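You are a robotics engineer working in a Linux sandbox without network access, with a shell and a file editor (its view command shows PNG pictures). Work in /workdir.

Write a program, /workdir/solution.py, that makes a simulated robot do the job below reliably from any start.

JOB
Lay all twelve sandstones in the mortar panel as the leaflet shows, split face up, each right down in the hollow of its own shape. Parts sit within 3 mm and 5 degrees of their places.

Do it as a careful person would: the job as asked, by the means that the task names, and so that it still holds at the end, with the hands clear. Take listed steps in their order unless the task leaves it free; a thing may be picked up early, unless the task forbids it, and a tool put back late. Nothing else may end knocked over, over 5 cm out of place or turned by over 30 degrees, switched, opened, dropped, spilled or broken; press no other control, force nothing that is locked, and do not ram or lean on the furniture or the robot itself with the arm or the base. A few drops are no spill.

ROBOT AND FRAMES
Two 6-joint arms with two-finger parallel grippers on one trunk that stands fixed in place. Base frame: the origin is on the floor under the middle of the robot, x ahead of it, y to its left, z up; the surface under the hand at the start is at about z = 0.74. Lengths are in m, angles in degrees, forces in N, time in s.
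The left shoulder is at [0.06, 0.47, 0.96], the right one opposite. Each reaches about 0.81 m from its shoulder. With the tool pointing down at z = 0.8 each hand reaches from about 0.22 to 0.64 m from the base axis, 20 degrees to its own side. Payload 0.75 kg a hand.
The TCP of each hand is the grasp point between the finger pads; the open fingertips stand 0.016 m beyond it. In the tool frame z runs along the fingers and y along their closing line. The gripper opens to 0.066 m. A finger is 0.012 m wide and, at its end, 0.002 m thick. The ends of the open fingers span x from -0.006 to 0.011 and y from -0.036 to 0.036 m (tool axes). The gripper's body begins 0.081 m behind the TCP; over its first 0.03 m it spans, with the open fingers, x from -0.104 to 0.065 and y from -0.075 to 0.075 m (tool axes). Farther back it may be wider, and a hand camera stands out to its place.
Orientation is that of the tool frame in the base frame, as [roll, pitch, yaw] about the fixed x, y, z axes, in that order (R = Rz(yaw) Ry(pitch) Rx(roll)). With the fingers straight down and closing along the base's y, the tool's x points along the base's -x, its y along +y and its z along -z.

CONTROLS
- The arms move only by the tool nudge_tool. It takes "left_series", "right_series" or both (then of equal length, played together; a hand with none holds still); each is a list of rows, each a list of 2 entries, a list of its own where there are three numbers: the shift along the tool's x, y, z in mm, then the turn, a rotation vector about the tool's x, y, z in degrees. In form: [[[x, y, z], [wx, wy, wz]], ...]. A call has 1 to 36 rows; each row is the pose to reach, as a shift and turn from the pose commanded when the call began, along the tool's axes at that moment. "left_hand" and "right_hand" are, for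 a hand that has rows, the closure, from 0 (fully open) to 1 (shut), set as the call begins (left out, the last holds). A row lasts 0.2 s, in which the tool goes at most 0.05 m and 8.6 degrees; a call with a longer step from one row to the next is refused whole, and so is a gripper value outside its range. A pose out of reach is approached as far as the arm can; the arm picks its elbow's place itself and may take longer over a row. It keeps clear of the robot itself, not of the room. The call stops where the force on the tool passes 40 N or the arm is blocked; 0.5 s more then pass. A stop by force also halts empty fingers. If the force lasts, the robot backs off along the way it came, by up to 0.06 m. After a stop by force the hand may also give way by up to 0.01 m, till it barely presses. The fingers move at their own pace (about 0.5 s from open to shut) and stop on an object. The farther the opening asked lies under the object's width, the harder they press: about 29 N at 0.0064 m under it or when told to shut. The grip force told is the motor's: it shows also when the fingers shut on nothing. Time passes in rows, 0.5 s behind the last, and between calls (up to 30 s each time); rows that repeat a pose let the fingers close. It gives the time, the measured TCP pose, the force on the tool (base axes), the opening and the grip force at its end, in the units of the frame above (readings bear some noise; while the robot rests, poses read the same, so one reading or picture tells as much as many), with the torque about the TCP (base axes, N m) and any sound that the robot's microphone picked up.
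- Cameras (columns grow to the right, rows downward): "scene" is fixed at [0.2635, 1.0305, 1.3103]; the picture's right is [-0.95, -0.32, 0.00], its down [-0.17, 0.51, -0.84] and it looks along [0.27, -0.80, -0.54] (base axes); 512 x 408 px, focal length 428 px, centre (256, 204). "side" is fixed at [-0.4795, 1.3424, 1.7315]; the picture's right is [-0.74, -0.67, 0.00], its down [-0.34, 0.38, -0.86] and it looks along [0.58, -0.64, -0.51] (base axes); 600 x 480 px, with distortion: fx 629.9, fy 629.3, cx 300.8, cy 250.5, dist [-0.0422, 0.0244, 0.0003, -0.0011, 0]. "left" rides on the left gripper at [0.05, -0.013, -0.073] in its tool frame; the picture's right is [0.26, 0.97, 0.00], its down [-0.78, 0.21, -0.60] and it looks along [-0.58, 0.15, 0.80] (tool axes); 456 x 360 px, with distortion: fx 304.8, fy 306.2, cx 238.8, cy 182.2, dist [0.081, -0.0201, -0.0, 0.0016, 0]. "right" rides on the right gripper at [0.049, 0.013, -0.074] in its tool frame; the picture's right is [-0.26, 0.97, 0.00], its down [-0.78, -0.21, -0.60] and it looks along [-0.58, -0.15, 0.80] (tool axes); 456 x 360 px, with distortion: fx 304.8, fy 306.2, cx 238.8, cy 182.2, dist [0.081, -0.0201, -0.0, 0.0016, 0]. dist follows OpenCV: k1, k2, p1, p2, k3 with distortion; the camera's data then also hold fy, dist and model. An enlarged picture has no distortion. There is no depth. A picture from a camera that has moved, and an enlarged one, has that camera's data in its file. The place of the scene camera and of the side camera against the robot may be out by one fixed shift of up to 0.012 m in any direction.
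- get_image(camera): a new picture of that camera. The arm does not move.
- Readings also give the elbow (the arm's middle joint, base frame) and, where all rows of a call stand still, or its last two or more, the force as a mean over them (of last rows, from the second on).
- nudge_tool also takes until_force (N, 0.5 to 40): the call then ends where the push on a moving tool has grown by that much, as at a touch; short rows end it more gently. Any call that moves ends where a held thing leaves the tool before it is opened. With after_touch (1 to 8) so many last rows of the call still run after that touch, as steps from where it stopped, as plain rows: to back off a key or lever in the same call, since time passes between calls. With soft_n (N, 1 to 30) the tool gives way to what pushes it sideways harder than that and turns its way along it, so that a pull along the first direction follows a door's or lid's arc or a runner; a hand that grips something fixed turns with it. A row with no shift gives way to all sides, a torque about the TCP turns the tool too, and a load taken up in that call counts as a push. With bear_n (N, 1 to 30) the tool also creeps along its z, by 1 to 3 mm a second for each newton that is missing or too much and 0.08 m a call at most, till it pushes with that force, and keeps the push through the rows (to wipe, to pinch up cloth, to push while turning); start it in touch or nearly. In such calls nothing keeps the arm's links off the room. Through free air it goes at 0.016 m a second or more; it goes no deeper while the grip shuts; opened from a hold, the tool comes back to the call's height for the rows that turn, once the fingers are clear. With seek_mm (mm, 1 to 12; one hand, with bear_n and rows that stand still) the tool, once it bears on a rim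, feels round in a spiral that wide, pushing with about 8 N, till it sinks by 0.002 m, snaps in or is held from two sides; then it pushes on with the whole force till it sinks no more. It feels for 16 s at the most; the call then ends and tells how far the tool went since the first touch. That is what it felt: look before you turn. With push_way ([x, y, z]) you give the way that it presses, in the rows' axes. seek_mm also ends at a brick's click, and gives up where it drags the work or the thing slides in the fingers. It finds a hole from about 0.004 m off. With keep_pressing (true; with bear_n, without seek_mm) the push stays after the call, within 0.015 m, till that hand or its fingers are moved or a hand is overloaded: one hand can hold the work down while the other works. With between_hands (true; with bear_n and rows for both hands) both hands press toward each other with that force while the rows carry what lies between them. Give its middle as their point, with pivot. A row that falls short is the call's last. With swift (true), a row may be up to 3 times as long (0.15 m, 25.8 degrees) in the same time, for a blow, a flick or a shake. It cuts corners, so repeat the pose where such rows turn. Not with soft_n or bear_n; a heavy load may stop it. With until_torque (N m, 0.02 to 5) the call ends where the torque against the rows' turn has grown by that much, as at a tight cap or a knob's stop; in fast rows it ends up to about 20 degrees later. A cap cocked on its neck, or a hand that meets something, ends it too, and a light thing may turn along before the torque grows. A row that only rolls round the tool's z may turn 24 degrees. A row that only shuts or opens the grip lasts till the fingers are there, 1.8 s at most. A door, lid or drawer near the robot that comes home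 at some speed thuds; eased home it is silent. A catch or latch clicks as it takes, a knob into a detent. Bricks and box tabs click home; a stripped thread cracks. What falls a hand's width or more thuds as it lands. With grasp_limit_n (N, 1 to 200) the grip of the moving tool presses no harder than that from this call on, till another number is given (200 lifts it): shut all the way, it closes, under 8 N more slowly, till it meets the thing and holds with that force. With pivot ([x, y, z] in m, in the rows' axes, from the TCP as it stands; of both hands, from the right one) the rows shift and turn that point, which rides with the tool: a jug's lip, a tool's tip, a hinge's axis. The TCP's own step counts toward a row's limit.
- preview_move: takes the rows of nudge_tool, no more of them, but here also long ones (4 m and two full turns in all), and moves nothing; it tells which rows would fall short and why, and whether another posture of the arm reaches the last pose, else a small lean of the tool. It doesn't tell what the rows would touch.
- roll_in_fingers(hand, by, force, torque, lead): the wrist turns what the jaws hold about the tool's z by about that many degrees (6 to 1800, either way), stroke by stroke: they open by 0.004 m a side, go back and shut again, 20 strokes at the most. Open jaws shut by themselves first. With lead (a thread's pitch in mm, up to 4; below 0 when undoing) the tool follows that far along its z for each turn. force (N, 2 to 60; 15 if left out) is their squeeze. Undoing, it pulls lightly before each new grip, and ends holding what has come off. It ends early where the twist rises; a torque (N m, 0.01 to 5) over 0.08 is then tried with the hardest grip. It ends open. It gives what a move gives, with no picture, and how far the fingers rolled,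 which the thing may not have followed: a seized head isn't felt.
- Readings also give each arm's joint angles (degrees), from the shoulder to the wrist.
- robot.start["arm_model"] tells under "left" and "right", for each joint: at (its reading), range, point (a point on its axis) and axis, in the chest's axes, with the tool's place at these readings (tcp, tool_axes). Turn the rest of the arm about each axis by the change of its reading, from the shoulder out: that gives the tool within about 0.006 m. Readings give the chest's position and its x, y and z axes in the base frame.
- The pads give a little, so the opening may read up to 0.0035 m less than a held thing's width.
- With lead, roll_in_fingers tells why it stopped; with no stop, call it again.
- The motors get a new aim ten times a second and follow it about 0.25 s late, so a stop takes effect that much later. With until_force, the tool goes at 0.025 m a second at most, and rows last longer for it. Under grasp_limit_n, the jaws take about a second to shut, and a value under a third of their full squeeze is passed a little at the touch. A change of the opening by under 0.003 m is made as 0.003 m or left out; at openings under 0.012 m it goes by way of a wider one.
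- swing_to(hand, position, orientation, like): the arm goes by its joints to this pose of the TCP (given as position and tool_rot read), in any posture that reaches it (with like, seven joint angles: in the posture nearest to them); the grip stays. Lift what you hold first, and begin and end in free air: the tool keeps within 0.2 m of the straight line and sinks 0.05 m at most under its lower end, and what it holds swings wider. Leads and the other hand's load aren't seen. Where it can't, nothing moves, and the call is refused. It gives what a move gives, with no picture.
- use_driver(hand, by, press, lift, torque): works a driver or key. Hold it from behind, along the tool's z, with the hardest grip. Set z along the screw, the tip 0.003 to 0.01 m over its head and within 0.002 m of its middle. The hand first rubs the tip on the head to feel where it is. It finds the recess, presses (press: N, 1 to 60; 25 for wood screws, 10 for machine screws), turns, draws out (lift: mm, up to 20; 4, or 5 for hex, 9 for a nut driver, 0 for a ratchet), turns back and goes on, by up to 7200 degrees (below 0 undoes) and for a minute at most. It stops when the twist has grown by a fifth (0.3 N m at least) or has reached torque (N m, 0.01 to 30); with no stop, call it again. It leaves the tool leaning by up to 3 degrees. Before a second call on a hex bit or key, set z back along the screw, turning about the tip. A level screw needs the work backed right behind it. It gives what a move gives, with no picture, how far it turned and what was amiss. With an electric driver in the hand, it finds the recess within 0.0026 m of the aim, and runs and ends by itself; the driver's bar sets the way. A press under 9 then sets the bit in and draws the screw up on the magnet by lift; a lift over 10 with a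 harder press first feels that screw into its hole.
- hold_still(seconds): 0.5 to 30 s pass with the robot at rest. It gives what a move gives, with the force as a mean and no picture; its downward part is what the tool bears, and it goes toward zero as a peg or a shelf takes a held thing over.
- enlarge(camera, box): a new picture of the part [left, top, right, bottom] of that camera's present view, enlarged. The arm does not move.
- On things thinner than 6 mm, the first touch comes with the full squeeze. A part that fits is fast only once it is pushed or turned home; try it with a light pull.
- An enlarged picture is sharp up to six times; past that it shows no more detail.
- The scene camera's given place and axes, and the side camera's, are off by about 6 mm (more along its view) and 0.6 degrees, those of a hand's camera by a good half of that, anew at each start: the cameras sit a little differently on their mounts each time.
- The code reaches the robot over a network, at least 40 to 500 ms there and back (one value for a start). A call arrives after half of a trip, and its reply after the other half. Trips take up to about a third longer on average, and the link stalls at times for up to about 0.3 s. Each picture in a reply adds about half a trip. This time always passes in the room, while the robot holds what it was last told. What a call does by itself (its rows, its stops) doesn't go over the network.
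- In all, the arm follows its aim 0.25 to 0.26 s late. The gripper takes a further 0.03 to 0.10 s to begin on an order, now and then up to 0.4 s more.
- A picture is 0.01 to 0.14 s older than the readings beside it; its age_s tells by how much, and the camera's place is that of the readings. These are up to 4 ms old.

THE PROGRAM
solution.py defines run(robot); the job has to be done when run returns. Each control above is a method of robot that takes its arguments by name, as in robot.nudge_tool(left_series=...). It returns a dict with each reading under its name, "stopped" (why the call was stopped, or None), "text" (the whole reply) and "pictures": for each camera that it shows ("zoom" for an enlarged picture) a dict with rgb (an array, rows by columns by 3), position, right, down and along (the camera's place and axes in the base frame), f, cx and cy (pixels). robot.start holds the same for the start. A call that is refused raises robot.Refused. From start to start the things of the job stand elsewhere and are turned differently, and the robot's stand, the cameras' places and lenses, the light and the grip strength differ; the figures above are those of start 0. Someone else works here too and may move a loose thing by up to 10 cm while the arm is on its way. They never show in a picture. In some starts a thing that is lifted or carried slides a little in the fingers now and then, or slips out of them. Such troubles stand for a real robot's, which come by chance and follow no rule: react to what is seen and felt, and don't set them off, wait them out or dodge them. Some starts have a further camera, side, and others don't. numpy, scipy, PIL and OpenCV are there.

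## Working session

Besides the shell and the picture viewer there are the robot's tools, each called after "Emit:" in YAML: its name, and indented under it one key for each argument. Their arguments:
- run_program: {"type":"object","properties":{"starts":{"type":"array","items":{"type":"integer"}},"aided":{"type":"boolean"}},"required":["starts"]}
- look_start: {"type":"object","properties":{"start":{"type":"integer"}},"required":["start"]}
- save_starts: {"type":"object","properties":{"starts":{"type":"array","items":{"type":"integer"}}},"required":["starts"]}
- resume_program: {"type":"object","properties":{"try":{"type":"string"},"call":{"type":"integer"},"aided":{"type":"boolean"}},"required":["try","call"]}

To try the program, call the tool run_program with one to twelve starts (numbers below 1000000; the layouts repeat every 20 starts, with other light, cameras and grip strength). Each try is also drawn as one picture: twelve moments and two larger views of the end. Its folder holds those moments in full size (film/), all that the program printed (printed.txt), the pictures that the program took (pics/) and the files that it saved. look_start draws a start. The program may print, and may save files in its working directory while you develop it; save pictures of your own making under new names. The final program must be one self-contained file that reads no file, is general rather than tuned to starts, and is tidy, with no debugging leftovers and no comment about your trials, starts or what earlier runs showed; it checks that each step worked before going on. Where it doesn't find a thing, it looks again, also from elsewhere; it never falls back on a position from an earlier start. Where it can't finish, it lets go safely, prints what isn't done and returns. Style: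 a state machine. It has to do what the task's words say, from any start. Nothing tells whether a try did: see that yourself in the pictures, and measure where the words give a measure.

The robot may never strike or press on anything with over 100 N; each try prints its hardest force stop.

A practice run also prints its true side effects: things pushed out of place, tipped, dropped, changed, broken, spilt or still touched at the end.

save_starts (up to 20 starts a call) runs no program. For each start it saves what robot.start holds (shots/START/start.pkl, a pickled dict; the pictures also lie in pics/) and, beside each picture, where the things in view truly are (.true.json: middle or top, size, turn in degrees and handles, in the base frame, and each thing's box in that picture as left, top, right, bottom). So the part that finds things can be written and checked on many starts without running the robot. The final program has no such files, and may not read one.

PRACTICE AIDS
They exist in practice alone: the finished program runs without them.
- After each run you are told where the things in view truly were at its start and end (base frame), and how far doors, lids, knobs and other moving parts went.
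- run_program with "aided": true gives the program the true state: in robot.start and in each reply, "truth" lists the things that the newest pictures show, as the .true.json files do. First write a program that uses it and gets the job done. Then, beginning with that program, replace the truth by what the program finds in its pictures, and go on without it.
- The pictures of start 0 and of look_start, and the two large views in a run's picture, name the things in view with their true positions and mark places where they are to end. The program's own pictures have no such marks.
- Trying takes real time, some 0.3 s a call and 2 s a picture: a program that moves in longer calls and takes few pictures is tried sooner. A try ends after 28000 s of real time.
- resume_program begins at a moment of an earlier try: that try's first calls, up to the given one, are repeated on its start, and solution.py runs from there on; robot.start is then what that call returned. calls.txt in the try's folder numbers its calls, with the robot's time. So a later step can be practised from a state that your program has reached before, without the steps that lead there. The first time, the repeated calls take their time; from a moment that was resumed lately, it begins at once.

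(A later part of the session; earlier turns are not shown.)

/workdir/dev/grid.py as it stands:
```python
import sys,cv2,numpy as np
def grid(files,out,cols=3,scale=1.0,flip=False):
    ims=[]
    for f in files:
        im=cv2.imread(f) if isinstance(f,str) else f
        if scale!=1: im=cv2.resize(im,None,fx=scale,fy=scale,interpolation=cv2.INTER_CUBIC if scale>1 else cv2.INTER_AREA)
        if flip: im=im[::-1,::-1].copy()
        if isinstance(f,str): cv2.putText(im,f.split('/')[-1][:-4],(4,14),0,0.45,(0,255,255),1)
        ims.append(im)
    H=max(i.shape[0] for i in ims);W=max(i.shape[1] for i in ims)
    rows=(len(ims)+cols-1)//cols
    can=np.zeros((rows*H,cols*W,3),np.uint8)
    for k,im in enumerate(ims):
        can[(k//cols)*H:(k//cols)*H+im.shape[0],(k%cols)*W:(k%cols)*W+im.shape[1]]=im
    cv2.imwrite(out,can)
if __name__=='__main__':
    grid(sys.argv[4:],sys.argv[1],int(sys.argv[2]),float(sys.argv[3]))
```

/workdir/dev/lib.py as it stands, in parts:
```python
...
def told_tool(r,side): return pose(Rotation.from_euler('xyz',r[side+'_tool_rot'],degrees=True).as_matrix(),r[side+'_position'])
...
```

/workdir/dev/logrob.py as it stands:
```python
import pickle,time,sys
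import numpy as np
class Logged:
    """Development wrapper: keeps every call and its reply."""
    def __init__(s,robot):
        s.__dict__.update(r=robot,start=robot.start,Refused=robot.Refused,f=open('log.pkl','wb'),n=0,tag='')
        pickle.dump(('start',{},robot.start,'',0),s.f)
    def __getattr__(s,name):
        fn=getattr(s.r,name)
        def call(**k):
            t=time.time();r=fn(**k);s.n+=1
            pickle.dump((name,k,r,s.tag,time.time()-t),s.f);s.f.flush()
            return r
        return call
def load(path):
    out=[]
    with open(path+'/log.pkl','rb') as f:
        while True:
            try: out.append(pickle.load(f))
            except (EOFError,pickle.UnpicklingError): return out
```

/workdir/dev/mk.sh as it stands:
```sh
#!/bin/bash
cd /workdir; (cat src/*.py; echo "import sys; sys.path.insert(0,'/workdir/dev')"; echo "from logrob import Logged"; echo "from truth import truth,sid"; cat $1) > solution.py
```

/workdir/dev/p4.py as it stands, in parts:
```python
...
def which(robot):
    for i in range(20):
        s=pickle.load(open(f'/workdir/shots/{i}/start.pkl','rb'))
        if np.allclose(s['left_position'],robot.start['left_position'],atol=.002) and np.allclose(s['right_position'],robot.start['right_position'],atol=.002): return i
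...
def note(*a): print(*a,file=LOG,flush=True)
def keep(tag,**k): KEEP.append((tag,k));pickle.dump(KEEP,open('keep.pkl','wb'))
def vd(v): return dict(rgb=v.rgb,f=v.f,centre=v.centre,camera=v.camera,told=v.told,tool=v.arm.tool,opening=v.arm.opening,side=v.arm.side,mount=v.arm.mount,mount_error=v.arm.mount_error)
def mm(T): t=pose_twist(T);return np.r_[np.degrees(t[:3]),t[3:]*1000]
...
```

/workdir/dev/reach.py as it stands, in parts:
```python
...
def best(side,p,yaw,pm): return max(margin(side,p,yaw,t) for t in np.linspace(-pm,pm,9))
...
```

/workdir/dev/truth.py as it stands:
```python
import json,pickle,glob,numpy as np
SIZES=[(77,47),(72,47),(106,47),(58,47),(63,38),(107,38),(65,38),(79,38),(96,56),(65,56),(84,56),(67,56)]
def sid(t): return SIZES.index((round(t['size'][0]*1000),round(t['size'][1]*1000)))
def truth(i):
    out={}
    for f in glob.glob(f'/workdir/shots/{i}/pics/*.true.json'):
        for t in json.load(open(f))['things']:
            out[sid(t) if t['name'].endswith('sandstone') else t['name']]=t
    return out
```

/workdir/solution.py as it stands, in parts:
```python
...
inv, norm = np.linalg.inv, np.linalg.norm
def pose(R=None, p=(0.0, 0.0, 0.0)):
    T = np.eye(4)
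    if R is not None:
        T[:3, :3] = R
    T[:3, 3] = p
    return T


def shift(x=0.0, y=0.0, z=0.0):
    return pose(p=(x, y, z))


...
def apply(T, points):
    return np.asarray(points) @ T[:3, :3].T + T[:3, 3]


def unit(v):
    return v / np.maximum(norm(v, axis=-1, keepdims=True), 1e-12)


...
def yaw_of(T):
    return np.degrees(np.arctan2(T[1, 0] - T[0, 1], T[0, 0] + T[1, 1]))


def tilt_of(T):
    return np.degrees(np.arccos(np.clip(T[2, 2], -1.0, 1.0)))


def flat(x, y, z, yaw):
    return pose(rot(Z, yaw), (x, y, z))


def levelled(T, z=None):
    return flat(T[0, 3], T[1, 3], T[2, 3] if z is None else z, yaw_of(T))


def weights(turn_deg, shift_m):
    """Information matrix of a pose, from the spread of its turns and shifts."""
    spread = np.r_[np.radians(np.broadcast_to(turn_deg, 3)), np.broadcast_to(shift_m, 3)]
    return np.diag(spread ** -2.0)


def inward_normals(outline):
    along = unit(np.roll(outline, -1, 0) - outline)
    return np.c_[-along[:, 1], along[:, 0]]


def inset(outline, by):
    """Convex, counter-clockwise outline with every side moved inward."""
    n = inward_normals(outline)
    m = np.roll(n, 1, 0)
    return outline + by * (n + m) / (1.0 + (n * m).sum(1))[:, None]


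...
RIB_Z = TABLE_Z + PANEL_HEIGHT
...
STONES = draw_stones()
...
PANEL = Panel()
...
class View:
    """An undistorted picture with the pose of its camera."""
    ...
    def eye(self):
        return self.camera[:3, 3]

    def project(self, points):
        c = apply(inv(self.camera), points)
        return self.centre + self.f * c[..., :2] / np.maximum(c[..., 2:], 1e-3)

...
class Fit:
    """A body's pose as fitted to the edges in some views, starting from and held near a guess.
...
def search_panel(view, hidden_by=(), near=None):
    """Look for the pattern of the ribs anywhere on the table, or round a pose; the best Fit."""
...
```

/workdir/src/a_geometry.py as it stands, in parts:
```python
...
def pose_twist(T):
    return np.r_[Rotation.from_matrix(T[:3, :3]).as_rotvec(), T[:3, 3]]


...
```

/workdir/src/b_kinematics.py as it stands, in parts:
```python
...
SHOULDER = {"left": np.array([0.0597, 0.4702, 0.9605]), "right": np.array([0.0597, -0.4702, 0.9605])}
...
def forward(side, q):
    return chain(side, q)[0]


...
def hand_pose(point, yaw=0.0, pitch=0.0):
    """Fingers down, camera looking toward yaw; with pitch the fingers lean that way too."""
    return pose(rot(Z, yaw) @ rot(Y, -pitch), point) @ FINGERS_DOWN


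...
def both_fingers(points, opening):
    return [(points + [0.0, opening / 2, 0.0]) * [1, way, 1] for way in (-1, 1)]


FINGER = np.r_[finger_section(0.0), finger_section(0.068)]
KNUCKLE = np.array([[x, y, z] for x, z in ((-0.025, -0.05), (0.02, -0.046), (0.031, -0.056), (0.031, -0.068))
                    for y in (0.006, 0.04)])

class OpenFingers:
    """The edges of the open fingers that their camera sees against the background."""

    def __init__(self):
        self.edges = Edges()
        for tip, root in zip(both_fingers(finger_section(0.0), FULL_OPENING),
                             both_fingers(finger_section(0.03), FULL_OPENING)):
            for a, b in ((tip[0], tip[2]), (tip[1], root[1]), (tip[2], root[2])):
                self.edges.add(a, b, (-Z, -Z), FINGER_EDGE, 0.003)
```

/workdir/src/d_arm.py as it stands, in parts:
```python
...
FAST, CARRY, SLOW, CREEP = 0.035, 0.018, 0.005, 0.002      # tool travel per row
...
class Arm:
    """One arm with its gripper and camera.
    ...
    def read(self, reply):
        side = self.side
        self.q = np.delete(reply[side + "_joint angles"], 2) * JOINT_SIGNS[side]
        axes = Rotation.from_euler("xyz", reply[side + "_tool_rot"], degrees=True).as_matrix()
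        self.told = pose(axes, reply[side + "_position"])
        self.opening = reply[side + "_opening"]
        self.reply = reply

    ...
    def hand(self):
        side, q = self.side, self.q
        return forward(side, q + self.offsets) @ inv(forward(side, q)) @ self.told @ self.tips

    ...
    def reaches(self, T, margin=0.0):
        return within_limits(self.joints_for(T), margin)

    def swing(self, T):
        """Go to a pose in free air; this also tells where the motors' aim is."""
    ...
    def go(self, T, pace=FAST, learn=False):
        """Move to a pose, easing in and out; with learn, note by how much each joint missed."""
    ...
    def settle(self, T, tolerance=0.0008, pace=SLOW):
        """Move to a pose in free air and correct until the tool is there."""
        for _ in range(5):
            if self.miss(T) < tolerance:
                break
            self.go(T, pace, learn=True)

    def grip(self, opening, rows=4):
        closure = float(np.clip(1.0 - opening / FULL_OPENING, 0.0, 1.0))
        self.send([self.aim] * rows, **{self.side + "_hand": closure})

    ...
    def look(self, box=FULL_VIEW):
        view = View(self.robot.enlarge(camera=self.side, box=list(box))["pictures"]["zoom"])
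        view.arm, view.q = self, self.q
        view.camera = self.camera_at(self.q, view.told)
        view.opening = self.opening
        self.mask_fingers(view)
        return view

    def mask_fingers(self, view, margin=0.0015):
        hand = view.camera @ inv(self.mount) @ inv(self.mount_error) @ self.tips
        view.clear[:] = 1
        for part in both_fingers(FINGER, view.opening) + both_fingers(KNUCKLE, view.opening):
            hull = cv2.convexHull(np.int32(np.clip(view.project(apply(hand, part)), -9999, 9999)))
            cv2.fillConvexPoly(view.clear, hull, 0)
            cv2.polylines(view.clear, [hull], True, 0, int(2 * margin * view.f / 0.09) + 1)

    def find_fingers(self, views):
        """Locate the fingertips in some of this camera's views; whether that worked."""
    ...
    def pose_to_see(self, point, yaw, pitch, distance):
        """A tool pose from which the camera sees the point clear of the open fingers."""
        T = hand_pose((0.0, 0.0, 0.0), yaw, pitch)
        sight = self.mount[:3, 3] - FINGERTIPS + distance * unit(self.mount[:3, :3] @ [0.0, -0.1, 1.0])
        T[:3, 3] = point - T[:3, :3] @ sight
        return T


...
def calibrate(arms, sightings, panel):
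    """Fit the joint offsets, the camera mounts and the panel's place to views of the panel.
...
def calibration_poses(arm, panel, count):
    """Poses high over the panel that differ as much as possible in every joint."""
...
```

View /workdir/view/a.png

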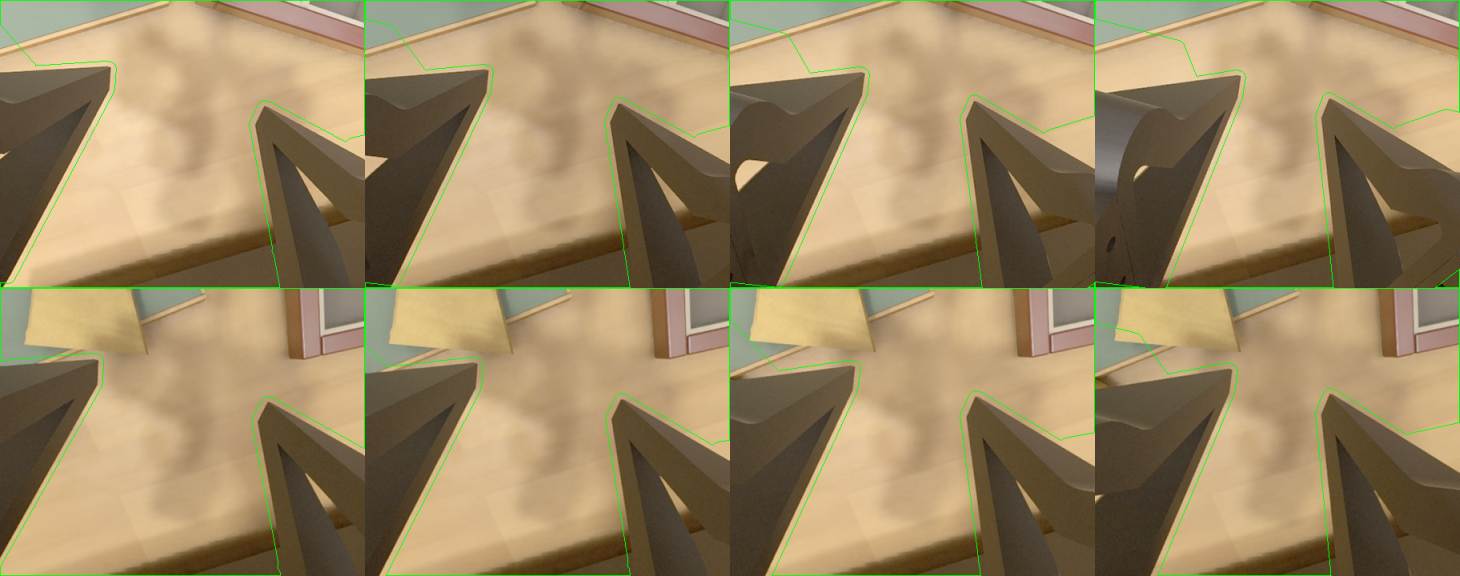

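```bash
cd /workdir; python - <<'E'
p='src/b_kinematics.py';s=open(p).read()
a=s.index('KNUCKLE =');b=s.index('class OpenFingers')
s=s[:a]+'\n\n'+s[b:];open(p,'w').write(s)
p='src/d_arm.py';s=open(p).read()
s=s.replace(' + both_fingers(KNUCKLE, view.opening)','');open(p,'w').write(s)
s=open('dev/p4.py').read();head=s[:s.index('def run')].replace('tool=v.arm.tool','tool=v.arm.hand')
open('dev/phead.py','w').write(head+'''
def setup(robot,sides):
    tr=truth(which(robot));rb=Logged(robot)
    A={s:Arm(rb,s) for s in('left','right')}
    for a in A.values():
        a.park=hand_pose((.33,SHOULDER[a.side][1],.98));a.swing(a.park);orig=a.send
        def send(aims,a=a,orig=orig,**k):
            q0=a.q.copy();a0=a.aim.copy();orig(aims,**k);KEEP.append(('move',dict(side=a.side,q0=q0,aim0=a0,aims=np.array(aims),aim=a.aim,q=a.q,load=a.load,tag=rb.tag,hand=a.hand)))
        a.send=send
    P=search_panel(View(robot.start['pictures']['scene'])).pose;P=levelled(P,RIB_Z);S=[]
    for s in sides:
        a=A[s]
        for T in calibration_poses(a,P,8):
            a.go(T);v=a.look();f=search_panel(v,near=P)
            if f.support>.45: S.append((v,f))
    P,e=calibrate([A[s] for s in sides],S,P);note('cal',e,P[:2,3]*1000,yaw_of(P))
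    for s in sides: a=A[s];note(a.find_fingers([v for v,f in S if v.arm is a]),a.tips[:3,3]*1000,a.offsets,mm(a.mount_error))
    return tr,rb,A,P
def scene(rb,cam,point,size):
    v=View(rb.start['pictures']['scene']);v.camera=cam;u=v.project(point);w=size*v.f/norm(point-v.eye)/2
    v=View(rb.enlarge(camera='scene',box=[int(u[0]-w),int(u[1]-w*.8),int(u[0]+w),int(u[1]+w*.8)])['pictures']['zoom']);v.camera=cam;return v
def sd(v): return dict(rgb=v.rgb,f=v.f,centre=v.centre,camera=v.camera,told=v.told)
''')
E
cat > dev/p5.py <<'E'
exec(open('/workdir/dev/phead.py').read())
def run(robot):
    tr,rb,A,P=setup(robot,['left']);a=A['left']
    tag=lambda t:rb.__dict__.update(tag=t)
    a.go(a.park)
    v0=View(robot.start['pictures']['scene']);v=scene(rb,v0.told,P[:3,3],.45);f=search_panel(v,near=P);cam=P@inv(f.pose)@v.camera;note('scene',f.support,mm(inv(v0.told)@cam));keep('scenepanel',v=sd(v),P=P,cam=cam)
    # pull the panel
    d=unit(np.array([-1,.35,0]));best=None
    for st in STONES:
        n=inward_normals(st.hollow)
        for k,c in enumerate(inset(st.hollow,.010)):
            dl=P[:2,:2].T@d[:2];w=np.linalg.solve(np.c_[-n[k],-n[k-1]],dl)
            if w.min()>0 and c@dl>.04:
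                cost=abs(c[0]*dl[1]-c[1]*dl[0])
                if best is None or cost<best[0]: best=(cost,c,w)
    note('pin',best);p=apply(P,np.r_[best[1],-.010]);T=hand_pose(p,-30,0)
    a.go(shift(z=.06)@T);a.grip(0);a.settle(shift(z=.018)@T);a.go(T,SLOW);note('in',mm(inv(T)@a.hand))
    q0=a.hand
    try:
        for k in range(1,14):
            a.go(shift(*(d*.006*k))@T,SLOW);e=a.hand[:3,3]-p;note('pull',6*k,'%.1f %.1f %.1f'%(e@d*1000,e@np.cross(Z,d)*1000,e[2]*1000),mm(inv(T)@a.hand)[:3],a.reply['left_contact_force'])
            if e@d>.04: break
    except Interrupted as e: note('stop',e)
    T=hand_pose(a.hand[:3,3]-d*.005,-30,0);a.go(T,SLOW);note('back',mm(inv(T)@a.hand));a.go(shift(z=.03)@T,SLOW);a.grip(.066);a.go(a.pose_to_see(P[:3,3],-30,-10,.3))
    v=a.look();f=search_panel(v,near=P);note('panel now',f.support,(f.pose[:3,3]-P[:3,3])*1000,yaw_of(f.pose)-yaw_of(P));P=levelled(f.pose,RIB_Z)
    laid=0
    for k,pits in ((2,(0,10)),(1,(25,20)),(9,(-20,-10,0)),(7,(10,0)),(6,(0,))):
        st=STONES[k];t=tr[k]
        if t['tilt']>0 or laid>=4: continue
        c=np.array(t['centre']);seat=P@st.seat
        for yaw,pit,d in [(y,p,d) for d in (.2,.24) for p in (-15,0,15) for y in (0,40,-40,80,-80)]:
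            T=a.pose_to_see(c,yaw,pit,d)
            if a.reaches(T,3): break
        a.go(T);v=a.look()
        f=max((Fit(st,[v],flat(c[0],c[1],t['foot_top_z'][0],t['yaw']+y),weights((1,1,5),(.01,.01,.002)),(.01,.006,.003,.002)) for y in(0,180)),key=lambda f:f.support)
        keep('close',v=vd(v),k=k,pose=f.pose);note('stone',k,'%.2f'%f.support,f.pose[:3,3]*1000,yaw_of(f.pose),tilt_of(f.pose))
        Ts=levelled(f.pose)
        for pit,fl in [(p,fl) for p in pits for fl in (0,180)]:
            G=hand_pose((0,st.mid_y,st.height-.008),fl,pit)@shift(.008 if k==2 else 0)
            if all(a.reaches(shift(z=z)@W@G,1) for W in (Ts,seat) for z in (0,.06)): break
        else: note('no grip');continue
        note('grip',pit,fl);tag('app')
        a.go(shift(z=.06)@Ts@G);tag('fine');a.settle(shift(z=.02)@Ts@G)
        v=a.look();f=Fit(st,[v],Ts,weights(1,.002),(.004,.002));keep('pre',v=vd(v),k=k,pose=Ts);note('pre %.2f'%f.support,mm(inv(Ts)@f.pose))
        if f.support<.6: a.go(shift(z=.08)@Ts@G);continue
        a.go(Ts@G,SLOW,learn=True);a.grip(0,5);note('shut',a.opening,mm(inv(Ts)@a.hand@inv(G)));H=inv(a.hand)@Ts;H[1,3]=inv(G)[1,3]
        def inhand(name,H):
            v=a.look();f=Fit(st,[v],a.hand@H,weights((1,2,1),(.003,.001,.002)),(.004,.002,.002))
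            keep(name,v=vd(v),k=k,pose=f.pose);note(name,'%.2f %d'%(f.support,f.seen),mm(inv(a.hand@H)@f.pose),a.opening);return v,inv(a.hand)@f.pose
        inhand('shut',H)
        a.load=.2;a.go(shift(z=.06)@Ts@G,SLOW)
        tag('app');a.go(shift(z=.06)@seat@inv(H),CARRY);tag('fine')
        a.settle(shift(z=.032)@seat@inv(H));v,H2=inhand('hover',H)
        v=scene(rb,cam,seat[:3,3]+[0,0,.03],.22);keep('scene',v=sd(v),k=k,pose=a.hand@H,P=P,hand=a.hand,opening=a.opening)
        if laid in(0,1):
            for pace in(SLOW,SLOW,SLOW,CREEP,CREEP,CREEP):
                tag('up');a.go(shift(z=.06)@seat@inv(H),CARRY);tag('rep');a.go(shift(z=.032)@seat@inv(H),pace,learn=True);note('rep',pace,mm(inv(seat)@a.hand@H),a.q-a.aim)
            tag('wrist')
            for j,dq in [(4,.3),(4,.3),(4,.3),(4,-.3),(4,-.3),(4,-.3),(4,-.3),(3,.3),(3,.3),(3,-.3),(3,-.3),(3,-.3)]:
                q0=a.q.copy();a.send([a.aim+np.eye(6)[j]*dq*s for s in(.5,1,1)]);note('wrist',j+1,dq,a.q-q0,a.q-a.aim)
            tag('fine')
        H=H2;a.settle(shift(z=.016)@seat@inv(H));note('hover',mm(inv(seat)@a.hand@H))
        a.go(shift(z=.003)@seat@inv(H),CREEP);note('in',mm(inv(seat)@a.hand@H),a.reply['left_contact_force']);inhand('in',H)
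        if laid==2:
            for dx,dy in((0,1),(0,-1),(1,0),(-1,0)):
                a.go(shift(z=.003)@seat@shift(dx*.009,dy*.009)@inv(H),CREEP);v=a.look();g=Fit(PANEL,[v],P,weights(.3,.002),(.004,.002),[(st,a.hand@H)]);note('push',dx,dy,mm(inv(seat)@a.hand@H),mm(inv(P)@g.pose),a.reply['left_contact_force']);keep('push',v=vd(v),k=k,pose=a.hand@H)
            a.go(shift(z=.003)@seat@inv(H),CREEP);a.settle(shift(z=.003)@seat@inv(H))
        a.go(shift(z=-.002)@seat@inv(H),CREEP);note('down',mm(inv(seat)@a.hand@H),a.reply['left_contact_force'])
        a.grip(st.width+.005);a.load=0;note('released',a.opening,mm(inv(seat)@a.hand@H))
        T=a.hand;a.go(shift(z=.02)@T,SLOW);note('up',mm(inv(seat)@a.hand@H));a.grip(.066)
        for yaw,pit in [(y,p) for p in (-25,-10,0,15) for y in (-30,10,-70,150,-150)]:
            T2=a.pose_to_see(seat[:3,3]+[0,0,.024],yaw,pit,.17)
            if a.reaches(T2,3): break
        a.go(shift(z=.06)@T);a.go(T2)
        v=a.look();f=Fit(st,[v],seat,weights((1,1,3),(.003,.003,.001)),(.005,.003,.002));g=Fit(PANEL,[v],P,weights(.3,.002),(.004,.002),[(st,f.pose)])
        keep('laid',v=vd(v),k=k,pose=f.pose,panel=g.pose);note('laid','%.2f %.2f'%(f.support,g.support),mm(inv(g.pose@st.seat)@f.pose),mm(inv(P)@g.pose));laid+=1
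    a.go(a.park);keep('end')
E
dev/mk.sh dev/p5.py; python -m py_compile solution.py && echo ok
```

```text
ok
```

Emit:
run_program:
  starts: [0]

```text
start 0: the program ran to its end; ended at 482 s after 244 calls; force stops 0; side effects: none; picture: runs/006_start0/film.png
truly, at the start (base frame, m): mortar panel middle [0.483, 0.192, 0.753], turned -30.0 degrees; orange sandstone middle [0.383, -0.211, 0.764], turned -63.0 degrees; cream sandstone middle [0.551, 0.622, 0.764], turned -144.0 degrees; brown sandstone middle [0.667, -0.212, 0.764], turned -130.0 degrees; yellow sandstone middle [0.675, 0.617, 0.764], turned 54.0 degrees; beige sandstone middle [0.563, -0.271, 0.764], turned -91.0 degrees; red sandstone middle [0.517, -0.083, 0.765], turned -93.0 degrees; yellow sandstone middle [0.395, 0.615, 0.764], turned -48.0 degrees; cream sandstone middle [0.663, 0.509, 0.764], turned 128.0 degrees; brown sandstone middle [0.636, -0.114, 0.765], turned 166.0 degrees; yellow sandstone middle [0.445, 0.427, 0.764], turned -107.0 degrees; beige sandstone middle [0.557, 0.513, 0.764], turned -2.0 degrees; orange sandstone middle [0.382, -0.091, 0.765], turned 14.0 degrees; second stone board middle [0.518, -0.145, 0.746], turned -90.0 degrees; teal t-shirt middle [0.445, -0.448, 0.762], its own corners (two of the hem, then the upper outer ends) [[0.468, -0.499, 0.743], [0.439, -0.444, 0.742], [0.507, -0.416, 0.741], [0.33, -0.492, 0.741]], the middle of its top edge [0.41, -0.403, 0.742], 22% lying open
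truly, at the end (base frame, m): mortar panel middle [0.45, 0.207, 0.753], turned -30.0 degrees; orange sandstone middle [0.383, -0.211, 0.764], turned -63.0 degrees; cream sandstone middle [0.397, 0.175, 0.765], turned -30.0 degrees; brown sandstone middle [0.667, -0.212, 0.764], turned -130.0 degrees; yellow sandstone middle [0.676, 0.617, 0.764], turned 54.0 degrees; beige sandstone middle [0.563, -0.271, 0.764], turned -91.0 degrees; red sandstone middle [0.517, -0.083, 0.765], turned -93.0 degrees; yellow sandstone middle [0.494, 0.188, 0.765], turned -30.0 degrees; cream sandstone middle [0.663, 0.509, 0.764], turned 128.0 degrees; brown sandstone middle [0.636, -0.114, 0.765], turned 166.0 degrees; yellow sandstone middle [0.445, 0.278, 0.765], turned -30.0 degrees; beige sandstone middle [0.521, 0.236, 0.765], turned -30.0 degrees; orange sandstone middle [0.382, -0.091, 0.765], turned 14.0 degrees; teal t-shirt middle [0.445, -0.448, 0.762], its own corners (two of the hem, then the upper outer ends) [[0.468, -0.499, 0.743], [0.439, -0.444, 0.742], [0.507, -0.416, 0.741], [0.33, -0.492, 0.741]], the middle of its top edge [0.41, -0.403, 0.742], 22% lying open; first stone board middle [0.53, 0.515, 0.746], turned -90.0 degrees
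```

```bash
cd /workdir; cut -c1-150 runs/006_start0/notes.txt
```

```text
cal [0.31 0.63 0.51 0.52 0.27 0.45 0.46 0.57] [483.32 188.41] -31.041362677427507
0.8347928497804321 [ 3.64  0.95 13.57] [ 0.04 -0.09  0.18 -1.47 -1.25  0.36] [  0.09  -0.07   0.    -0.1    2.07 -11.32]
scene 0.8259017996394551 [-0.74  0.23  0.49 -4.87 -2.17 -0.08]
pin (np.float64(0.023003166727727422), array([-0.15, -0.01]), array([0.2 , 0.98]))
in [-0.08  0.13  0.08  0.85  1.93 -1.28]
pull 6 2.1 -0.1 3.2 [ 0.12 -0.67 -0.04] [5.5, -2.8, -2.0]
pull 12 2.4 -0.4 5.9 [ 0.11 -1.77 -0.25] [8.0, -4.2, -1.6]
pull 18 2.9 1.6 6.4 [ 0.12 -2.66 -0.17] [11.9, -6.8, 0.0]
pull 24 6.7 1.7 10.8 [ 0.31 -3.25 -0.47] [11.2, -6.3, 1.5]
pull 30 6.8 1.7 10.9 [ 0.39 -4.05 -0.79] [15.3, -6.3, 10.4]
pull 36 8.6 1.6 11.1 [ 0.37 -4.85 -1.  ] [19.0, -8.7, 8.0]
pull 42 16.2 1.4 11.0 [ 0.47 -4.65 -0.71] [16.8, -7.1, 6.1]
pull 48 19.9 1.5 10.8 [ 0.46 -4.84 -0.92] [16.9, -7.5, 7.8]
pull 54 27.2 1.1 11.0 [ 0.35 -4.83 -1.03] [17.8, -5.7, 7.0]
pull 60 32.6 1.3 11.1 [ 0.36 -4.83 -0.64] [19.4, -8.1, 6.6]
pull 66 38.2 1.8 11.0 [ 0.43 -4.82 -1.24] [19.2, -7.5, 8.4]
pull 72 43.3 2.9 11.0 [ 0.55 -4.93 -0.45] [18.3, -6.7, 5.3]
back [ 0.12 -0.23  0.14  0.15 -1.47  0.18]
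panel now 0.8801803322827144 [-31.77  15.63  -0.06] 0.37248969365209206
stone 2 0.88 [560.76 510.2  753.46] -2.9469303179987842 0.37134881344834003
grip 0 0
pre 0.89 [ 0.03 -0.07 -0.09  0.47  0.02 -0.69]
shut 0.0466 [ 0.21 -0.12  0.09 -0.38  1.3  -0.37]
shut 0.89 48 [ 0.09 -0.49 -0.22 -0.09 -0.18 -0.31] 0.0466
hover 0.83 49 [ 0.17  0.63 -0.16 -1.4   0.38  1.2 ] 0.0466
rep 0.005 [ 0.01 -0.11 -0.03  1.26 -1.56 31.72] [ 0.07  1.03 -0.1   0.03  0.51  0.04]
rep 0.005 [ 0.23 -0.22 -0.13  0.1   1.6  32.35] [-0.16  0.83  0.34 -0.11  0.17  0.37]
rep 0.005 [-0.18 -0.41  0.18  0.01 -0.79 32.48] [ 0.31  0.53  0.78 -0.13 -0.26  0.05]
rep 0.002 [ 0.11  0.78 -0.05 -2.36  0.09 29.7 ] [ 0.31  0.99  0.24 -0.01  0.64  0.36]
rep 0.002 [-0.09 -0.11  0.17 -0.05 -1.74 33.65] [ 0.21  0.63  0.59 -0.03  0.18 -0.14]
rep 0.002 [ 0.12 -0.12  0.07 -0.1   0.85 31.34] [-0.16  0.66  0.64  0.05 -0.03  0.26]
wrist 5 0.3 [ 0.   0.1  0.   0.  -0.1  0. ] [-0.16  0.76  0.64  0.05 -0.43  0.26]
wrist 5 0.3 [0.  0.1 0.  0.  0.7 0. ] [-0.16  0.86  0.64  0.05 -0.03  0.26]
wrist 5 0.3 [ 0.   0.   0.1  0.  -0.1  0. ] [-0.16  0.86  0.74  0.05 -0.43  0.26]
wrist 5 -0.3 [0.  0.  0.  0.  0.2 0. ] [-0.16  0.86  0.74  0.05  0.07  0.26]
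wrist 5 -0.3 [ 0.   0.2 -0.2  0.   0.1  0. ] [-0.16  1.06  0.54  0.05  0.47  0.26]
wrist 5 -0.3 [ 0.   0.   0.   0.  -0.3 -0.1] [-0.16  1.06  0.54  0.05  0.47  0.16]
wrist 5 -0.3 [ 0.   0.  -0.1  0.  -0.2  0. ] [-0.16  1.06  0.44  0.05  0.57  0.16]
wrist 4 0.3 [ 0.1  0.   0.   0.  -0.4  0. ] [-0.06  1.06  0.44 -0.25  0.17  0.16]
wrist 4 0.3 [0.  0.1 0.  0.3 0.  0. ] [-0.06  1.16  0.44 -0.25  0.17  0.16]
wrist 4 -0.3 [ 0.   0.   0.1  0.  -0.1  0. ] [-0.06  1.16  0.54  0.05  0.07  0.16]
wrist 4 -0.3 [ 0.   0.   0.  -0.2 -0.3  0. ] [-0.06  1.16  0.54  0.15 -0.23  0.16]
wrist 4 -0.3 [0.  0.  0.1 0.  0.1 0. ] [-0.06  1.16  0.64  0.45 -0.13  0.16]
hover [ 0.12 -0.18 -0.11  0.27 -0.64 16.45]
in [-0.05 -0.09  0.02  0.1   1.6   2.97] [1.6, -1.5, 3.0]
in 0.89 49 [ 0.27  0.69  0.02 -0.27 -0.15 -0.26] 0.0466
down [ 0.05 -0.09  0.12  0.16  1.71  2.76] [-4.0, 3.4, 6.2]
released 0.0517 [ 0.04  0.31  0.11 -1.28  1.63  2.8 ]
up [-0.29 -0.39  0.27  1.34 -0.05 26.39]
laid 0.72 0.87 [ 0.29  0.1  -0.28  0.59  1.42  1.59] [ 0.   -0.01 -0.04 -0.04  0.41 -0.06]
stone 1 0.84 [446.51 425.3  753.16] -107.70926431849036 0.14016715679376276
grip 20 0
pre 0.84 [-0.18 -1.18 -0.   -0.81  0.54 -0.66]
shut 0.0464 [-0.15 -0.03 -0.03  0.65 -1.1  -0.42]
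shut 0.82 45 [ 0.26 -2.47 -0.12 -0.29 -0.91 -0.44] 0.0464
hover 0.82 43 [ 0.26 -2.09 -0.28 -0.1   0.03 -0.63] 0.0464
rep 0.005 [ 0.09 -0.21  0.06  0.92 -0.64 33.12] [ 0.24  0.45  0.04  0.22  0.46 -0.27]
rep 0.005 [ 0.1  -0.21  0.27 -0.05  1.65 31.63] [-0.17  0.49  0.28  0.34  0.23 -0.2 ]
rep 0.005 [-0.28 -0.21  0.14  0.42 -1.63 33.05] [ 0.22  0.29  0.21 -0.27  0.28  0.16]
rep 0.002 [-0.09  0.29  0.1  -2.26  0.35 30.89] [-0.18  0.32  0.45 -0.03  0.48  0.08]
rep 0.002 [-0.18 -0.11  0.07  1.58 -1.11 32.34] [ 0.17  0.46  0.09 -0.38  0.61  0.34]
rep 0.002 [ 0.19 -0.51  0.5   1.02  3.31 31.15] [ 0.14  0.48  0.28  0.28 -0.15 -0.4 ]
wrist 5 0.3 [ 0.   0.   0.  -0.7  0.6  1. ] [ 0.14  0.48  0.28 -0.42  0.15  0.6 ]
wrist 5 0.3 [0.  0.1 0.1 0.  0.2 0. ] [ 0.14  0.58  0.38 -0.42  0.05  0.6 ]
wrist 5 0.3 [ 0.   0.   0.   0.   0.3 -0.1] [ 0.14  0.58  0.38 -0.42  0.05  0.5 ]
wrist 5 -0.3 [0.  0.  0.  0.  0.1 0. ] [ 0.14  0.58  0.38 -0.42  0.45  0.5 ]
wrist 5 -0.3 [ 0.   0.   0.  -0.1 -0.3  0.1] [ 0.14  0.58  0.38 -0.52  0.45  0.6 ]
wrist 5 -0.3 [ 0.   0.2  0.   0.  -0.4  0. ] [ 0.14  0.78  0.38 -0.52  0.35  0.6 ]
wrist 5 -0.3 [ 0.   0.   0.   0.7 -0.4 -0.5] [0.14 0.78 0.38 0.18 0.25 0.1 ]
wrist 4 0.3 [0.  0.  0.  0.1 0.  0. ] [ 0.14  0.78  0.38 -0.02  0.25  0.1 ]
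wrist 4 0.3 [ 0.   0.   0.  -0.5  0.   0.8] [ 0.14  0.78  0.38 -0.82  0.25  0.9 ]
wrist 4 -0.3 [ 0.   0.   0.   0.3 -0.3 -0.4] [ 0.14  0.78  0.38 -0.22 -0.05  0.5 ]
wrist 4 -0.3 [ 0.   0.   0.   0.   0.  -0.1] [ 0.14  0.78  0.38  0.08 -0.05  0.4 ]
wrist 4 -0.3 [ 0.   0.   0.  -0.4  0.3  0. ] [ 0.14  0.78  0.38 -0.02  0.25  0.4 ]
hover [ 0.36 -0.3  -0.04  1.86  1.21 17.49]
in [ 0.02  0.31  0.18 -1.59 -0.15  2.08] [-1.5, 0.1, 0.0]
in 0.67 44 [ 0.24 -0.7  -0.06  0.3  -0.09  0.14] 0.0464
down [ 0.03 -0.19  0.29  0.48 -0.03  1.52] [-3.8, 1.1, 7.2]
released 0.0524 [ 0.04 -0.39  0.29  0.94 -0.04  1.62]
up [ 0.04 -0.69  0.76  1.31  0.31 23.9 ]
laid 0.79 0.78 [-0.02  0.06  0.19  0.64 -0.    0.66] [ 0.12 -0.11 -0.01  0.62 -0.2  -0.04]
stone 9 0.88 [554.09 619.84 752.44] -144.22824561828895 0.11602274482613138
grip -20 0
pre 0.87 [-0.1   0.   -0.26  0.39  0.19 -0.05]
shut 0.0554 [0.02 0.03 0.3  0.44 0.38 0.86]
shut 0.89 33 [ 0.23  0.04  0.08  0.69 -0.78  0.14] 0.0554
hover 0.88 33 [ 0.02 -0.08 -0.05  0.74 -0.11  0.84] 0.0554
hover [ 0.01 -0.03  0.14  0.07 -0.6  16.01]
in [ 0.02  0.16  0.07 -0.6  -0.56  3.83] [-1.5, 0.9, -0.2]
in 0.88 33 [-0.01  0.25 -0.03 -0.14  0.07 -0.34] 0.0554
push 0 1 [-0.24  0.03 -0.52 -0.59  1.44  4.32] [ 0.21 -0.04 -0.04  0.56  0.08  0.15] [5.1, -7.0, -4.7]
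push 0 -1 [ 0.19  0.57  0.29 -0.74 -1.42  1.66] [ 0.21 -0.04 -0.05  0.69  0.12  0.08] [-3.2, 6.7, 1.6]
push 1 0 [-0.02  1.46 -0.08  2.06 -1.08  1.53] [ 0.18 -0.02 -0.04  0.75  0.13  0.25] [-11.5, 9.2, 2.8]
push -1 0 [-0.22 -1.35  0.03 -1.72 -0.01  6.23] [ 0.14  0.03 -0.01  0.53  0.    0.03] [10.8, -8.5, -4.9]
down [-0.16 -0.05  0.15  0.34 -0.26  1.43] [-0.5, 0.7, 7.9]
released 0.0614 [-0.16  0.15  0.15 -0.22 -0.09  1.54]
up [ 0.   -0.14  0.03  0.99 -0.08 22.4 ]
laid 0.90 0.84 [-0.13 -0.1   0.2  -0.94 -0.4   0.79] [0.11 0.02 0.01 0.76 0.2  0.04]
stone 7 0.90 [664.07 506.66 753.22] 128.01286799716647 0.30259675167083383
no grip
stone 6 0.86 [398.67 612.04 752.55] -48.5101452231473 0.6572708918848713
grip 0 0
pre 0.87 [-0.12 -0.27 -0.03 -0.55 -0.3   0.11]
shut 0.0374 [-0.21  0.01  0.11 -0.33 -1.55 -1.7 ]
shut 0.88 41 [-0.07 -0.78  0.13 -0.29 -0.1   0.03] 0.0374
hover 0.87 41 [-0.12 -0.68  0.11 -0.46 -0.    0.29] 0.0374
hover [-0.29  0.    0.06 -0.36 -0.22 16.1 ]
in [ 0.02  0.41  0.38 -1.16  0.96  2.49] [-2.4, 1.5, 0.7]
in 0.81 39 [-0.02 -0.33  0.17 -0.42 -0.26  0.28] 0.0374
down [-0.07 -0.09  0.2   0.54  0.66  0.49] [-3.9, 2.3, 4.7]
released 0.0433 [-0.07 -0.29  0.2   1.13  0.62  0.59]
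up [-0.   -0.69  0.35  3.39  0.75 21.75]
laid 0.78 0.76 [-0.02  0.03  0.07  0.22  0.56  0.29] [ 0.02 -0.01 -0.04  0.09  0.65  0.02]
```

```bash
cd /workdir/dev; python - <<'E'
from lib import *
L=load('/workdir/runs/006_start0')
print([k for k in L[6][2]] if L[6][0]=='enlarge' else [ [k for k in x[2]] for x in L if x[0]=='enlarge'][0])
D=[]
for a,b in zip(L,L[1:]):
    if a[0]=='nudge_tool' and b[0]=='enlarge' and b[1]['camera']=='left':
        v=View(b[2]['pictures']['zoom']);D.append(pose_twist(inv(told_tool(a[2],'left'))@v.told))
D=np.array(D);D-=np.median(D,0);print(np.degrees(D[:,:3]).std(0),D[:,3:].std(0)*1000,abs(D[:,3:]).max(0)*1000)
for a,b in zip(L,L[1:]):
    if b[0]=='nudge_tool' and 'left_hand' in b[1] and a[0]=='nudge_tool': print(b[1]['left_hand'],np.delete(np.array(b[2]['left_joint angles'])-a[2]['left_joint angles'],2),round(b[2]['t']-a[2]['t'],1),end=' | ')
print()
for x in [x for x in L if x[3]=='wrist'][:7]: print(np.round(x[1]['left_series'][-1],2).tolist(),x[2]['left_position'],x[2]['left_tool_rot'],x[2]['left_joint angles'],x[2]['t'])
E
```

```text
['stopped', 'text', '1.03 times; it has an f, cx and cy of its own', 'pictures']
[0.04 0.06 0.03] [0.36 0.55 0.23] [1.24 1.65 0.51]
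1.0 [ 0.3  0.1 -0.1 -0.1 -0.2 -0.1] 1.8 | 0.0 [-0.1 -0.3  0.  -0.2 -0.2  0.3] 1.8 | 1.0 [-0.1  0.   0.1  0.  -0.1 -0.1] 1.8 | 0.21212121212121227 [ 0.   0.  -0.1 -0.1  0.4  0. ] 2.2 | 0.0 [ 0.  -0.1  0.  -0.1  0.   0. ] 1.6 | 1.0 [ 0.1  0.1  0.  -0.1  0.1 -0.2] 1.8 | 0.21212121212121227 [ 0.   0.   0.   0.  -0.2  0. ] 2.5 | 0.0 [ 0.   0.  -0.2  0.   0.5  0. ] 1.6 | 1.0 [0.  0.1 0.  0.2 0.  0.3] 1.8 | 0.07575757575757602 [ 0.   0.  -0.1  0.   0.2  0. ] 2.5 | 0.0 [ 0.1 -0.1  0.   0.   0.   0. ] 1.6 | 1.0 [ 0.   0.   0.  -0.1 -0.1  0. ] 1.8 | 0.3484848484848485 [ 0.   0.   0.   0.  -0.3  0. ] 2.2 | 0.0 [ 0.  -0.3  0.   0.  -0.3  0. ] 1.6 | 
[[1.05, -0.04, -0.0], [0.01, 0.3, -0.0]] [0.516, 0.239, 0.8139] [178.4, -0.9, 149.2] [27.5, 41.8, 0.0, 74.0, -1.8, 65.1, -2.5] 179.0
[[1.05, -0.04, -0.0], [0.01, 0.3, 0.0]] [0.5137, 0.2404, 0.8129] [178.5, -1.8, 149.3] [27.5, 41.9, 0.0, 74.0, -1.8, 65.8, -2.5] 180.2
[[1.05, -0.04, -0.0], [0.01, 0.3, 0.0]] [0.5137, 0.2405, 0.8125] [178.4, -1.7, 149.3] [27.5, 41.9, 0.0, 74.1, -1.8, 65.7, -2.5] 181.4
[[-1.05, 0.04, -0.0], [-0.01, -0.3, 0.0]] [0.5133, 0.2408, 0.8124] [178.5, -1.9, 149.4] [27.5, 41.9, 0.0, 74.1, -1.8, 65.9, -2.5] 182.6
[[-1.05, 0.04, -0.0], [-0.01, -0.3, 0.0]] [0.5134, 0.2409, 0.8113] [178.5, -2.1, 149.4] [27.5, 42.1, 0.0, 73.9, -1.8, 66.0, -2.5] 183.8
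[[-1.05, 0.04, -0.0], [-0.01, -0.3, 0.0]] [0.5144, 0.2401, 0.8116] [178.4, -1.7, 149.5] [27.5, 42.1, 0.0, 73.9, -1.8, 65.7, -2.4] 185.0
[[-1.05, 0.04, -0.0], [-0.01, -0.3, -0.0]] [0.5153, 0.2399, 0.8113] [178.4, -1.5, 149.5] [27.5, 42.1, 0.0, 73.8, -1.8, 65.5, -2.4] 186.2
```

```bash
cd /workdir; cat > dev/p6.py <<'E'
exec(open('/workdir/dev/phead.py').read())
def run(robot):
    rb=Logged(robot);a=Arm(rb,'left');a.swing(hand_pose((.45,.25,.86),-30,0))
    def show(t): note('%-8s t%.1f'%(t,a.reply['t']),a.q-a.aim,(a.told[:3,3]-forward('left',a.aim)[:3,3])*1000)
    def ramp(d,n): a0=a.aim;a.send([a0+np.array(d)*(k+1)/n for k in range(n)])
    for sg,mode in((1,'hold'),(-1,'hold'),(1,'rows'),(-1,'rows')):
        ramp(np.array([2,3,3,2,2,3])*sg,8);show('moved%d'%sg)
        for s in(.5,.5,1,2,4,8):
            if mode=='hold': a.read(rb.hold_still(seconds=s))
            else: a.send([a.aim]*max(1,min(36,int(s*5-2))))
            show(mode)
    for j in(4,3,5,0,2):
        for d in(.4,.4,.4,-.4,-.4,-.4,-.4):
            ramp(np.eye(6)[j]*d,2);q=a.q-a.aim;a.read(rb.hold_still(seconds=1));note('step',j+1,d,q,a.q-a.aim)
E
dev/mk.sh dev/p6.py
```

```text
(no output)
```

Emit:
run_program:
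  starts: [7]

```text
start 7: the program ran to its end; ended at 198 s after 99 calls; force stops 0; side effects: none; picture: runs/007_start7/film.png
truly, at the start (base frame, m): mortar panel middle [0.504, 0.138, 0.753], turned -87.0 degrees; orange sandstone middle [0.419, -0.31, 0.764], turned 149.0 degrees; cream sandstone middle [0.481, 0.521, 0.764], turned 164.0 degrees; brown sandstone middle [0.654, -0.296, 0.765], turned -110.0 degrees; yellow sandstone middle [0.68, 0.537, 0.762], turned -16.0 degrees; beige sandstone middle [0.517, -0.327, 0.764], turned 99.0 degrees; red sandstone middle [0.53, -0.143, 0.765], turned -93.0 degrees; yellow sandstone middle [0.377, 0.489, 0.762], turned -162.0 degrees; cream sandstone middle [0.643, 0.372, 0.764], turned 166.0 degrees; brown sandstone middle [0.676, -0.144, 0.765], turned -129.0 degrees; yellow sandstone middle [0.381, 0.396, 0.762], turned -105.0 degrees; beige sandstone middle [0.542, 0.394, 0.764], turned 87.0 degrees; orange sandstone middle [0.408, -0.2, 0.765], turned 166.0 degrees; second stone board middle [0.53, -0.205, 0.746], turned -90.0 degrees
truly, at the end (base frame, m): mortar panel middle [0.504, 0.138, 0.753], turned -87.0 degrees; orange sandstone middle [0.419, -0.31, 0.764], turned 149.0 degrees; cream sandstone middle [0.481, 0.521, 0.764], turned 164.0 degrees; brown sandstone middle [0.654, -0.296, 0.765], turned -110.0 degrees; yellow sandstone middle [0.68, 0.537, 0.762], turned -16.0 degrees; beige sandstone middle [0.517, -0.327, 0.764], turned 99.0 degrees; red sandstone middle [0.53, -0.143, 0.765], turned -93.0 degrees; yellow sandstone middle [0.377, 0.489, 0.762], turned -162.0 degrees; cream sandstone middle [0.643, 0.372, 0.764], turned 166.0 degrees;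 brown sandstone middle [0.676, -0.144, 0.765], turned -129.0 degrees; yellow sandstone middle [0.381, 0.396, 0.762], turned -105.0 degrees; beige sandstone middle [0.542, 0.394, 0.764], turned 87.0 degrees; orange sandstone middle [0.408, -0.2, 0.765], turned 166.0 degrees; first stone board middle [0.53, 0.465, 0.746], turned -90.0 degrees; sandstone leaflet middle [0.8, 0.13, 0.873], turned -90.0 degrees; second stone board middle [0.53, -0.205, 0.746], turned -90.0 degrees
```

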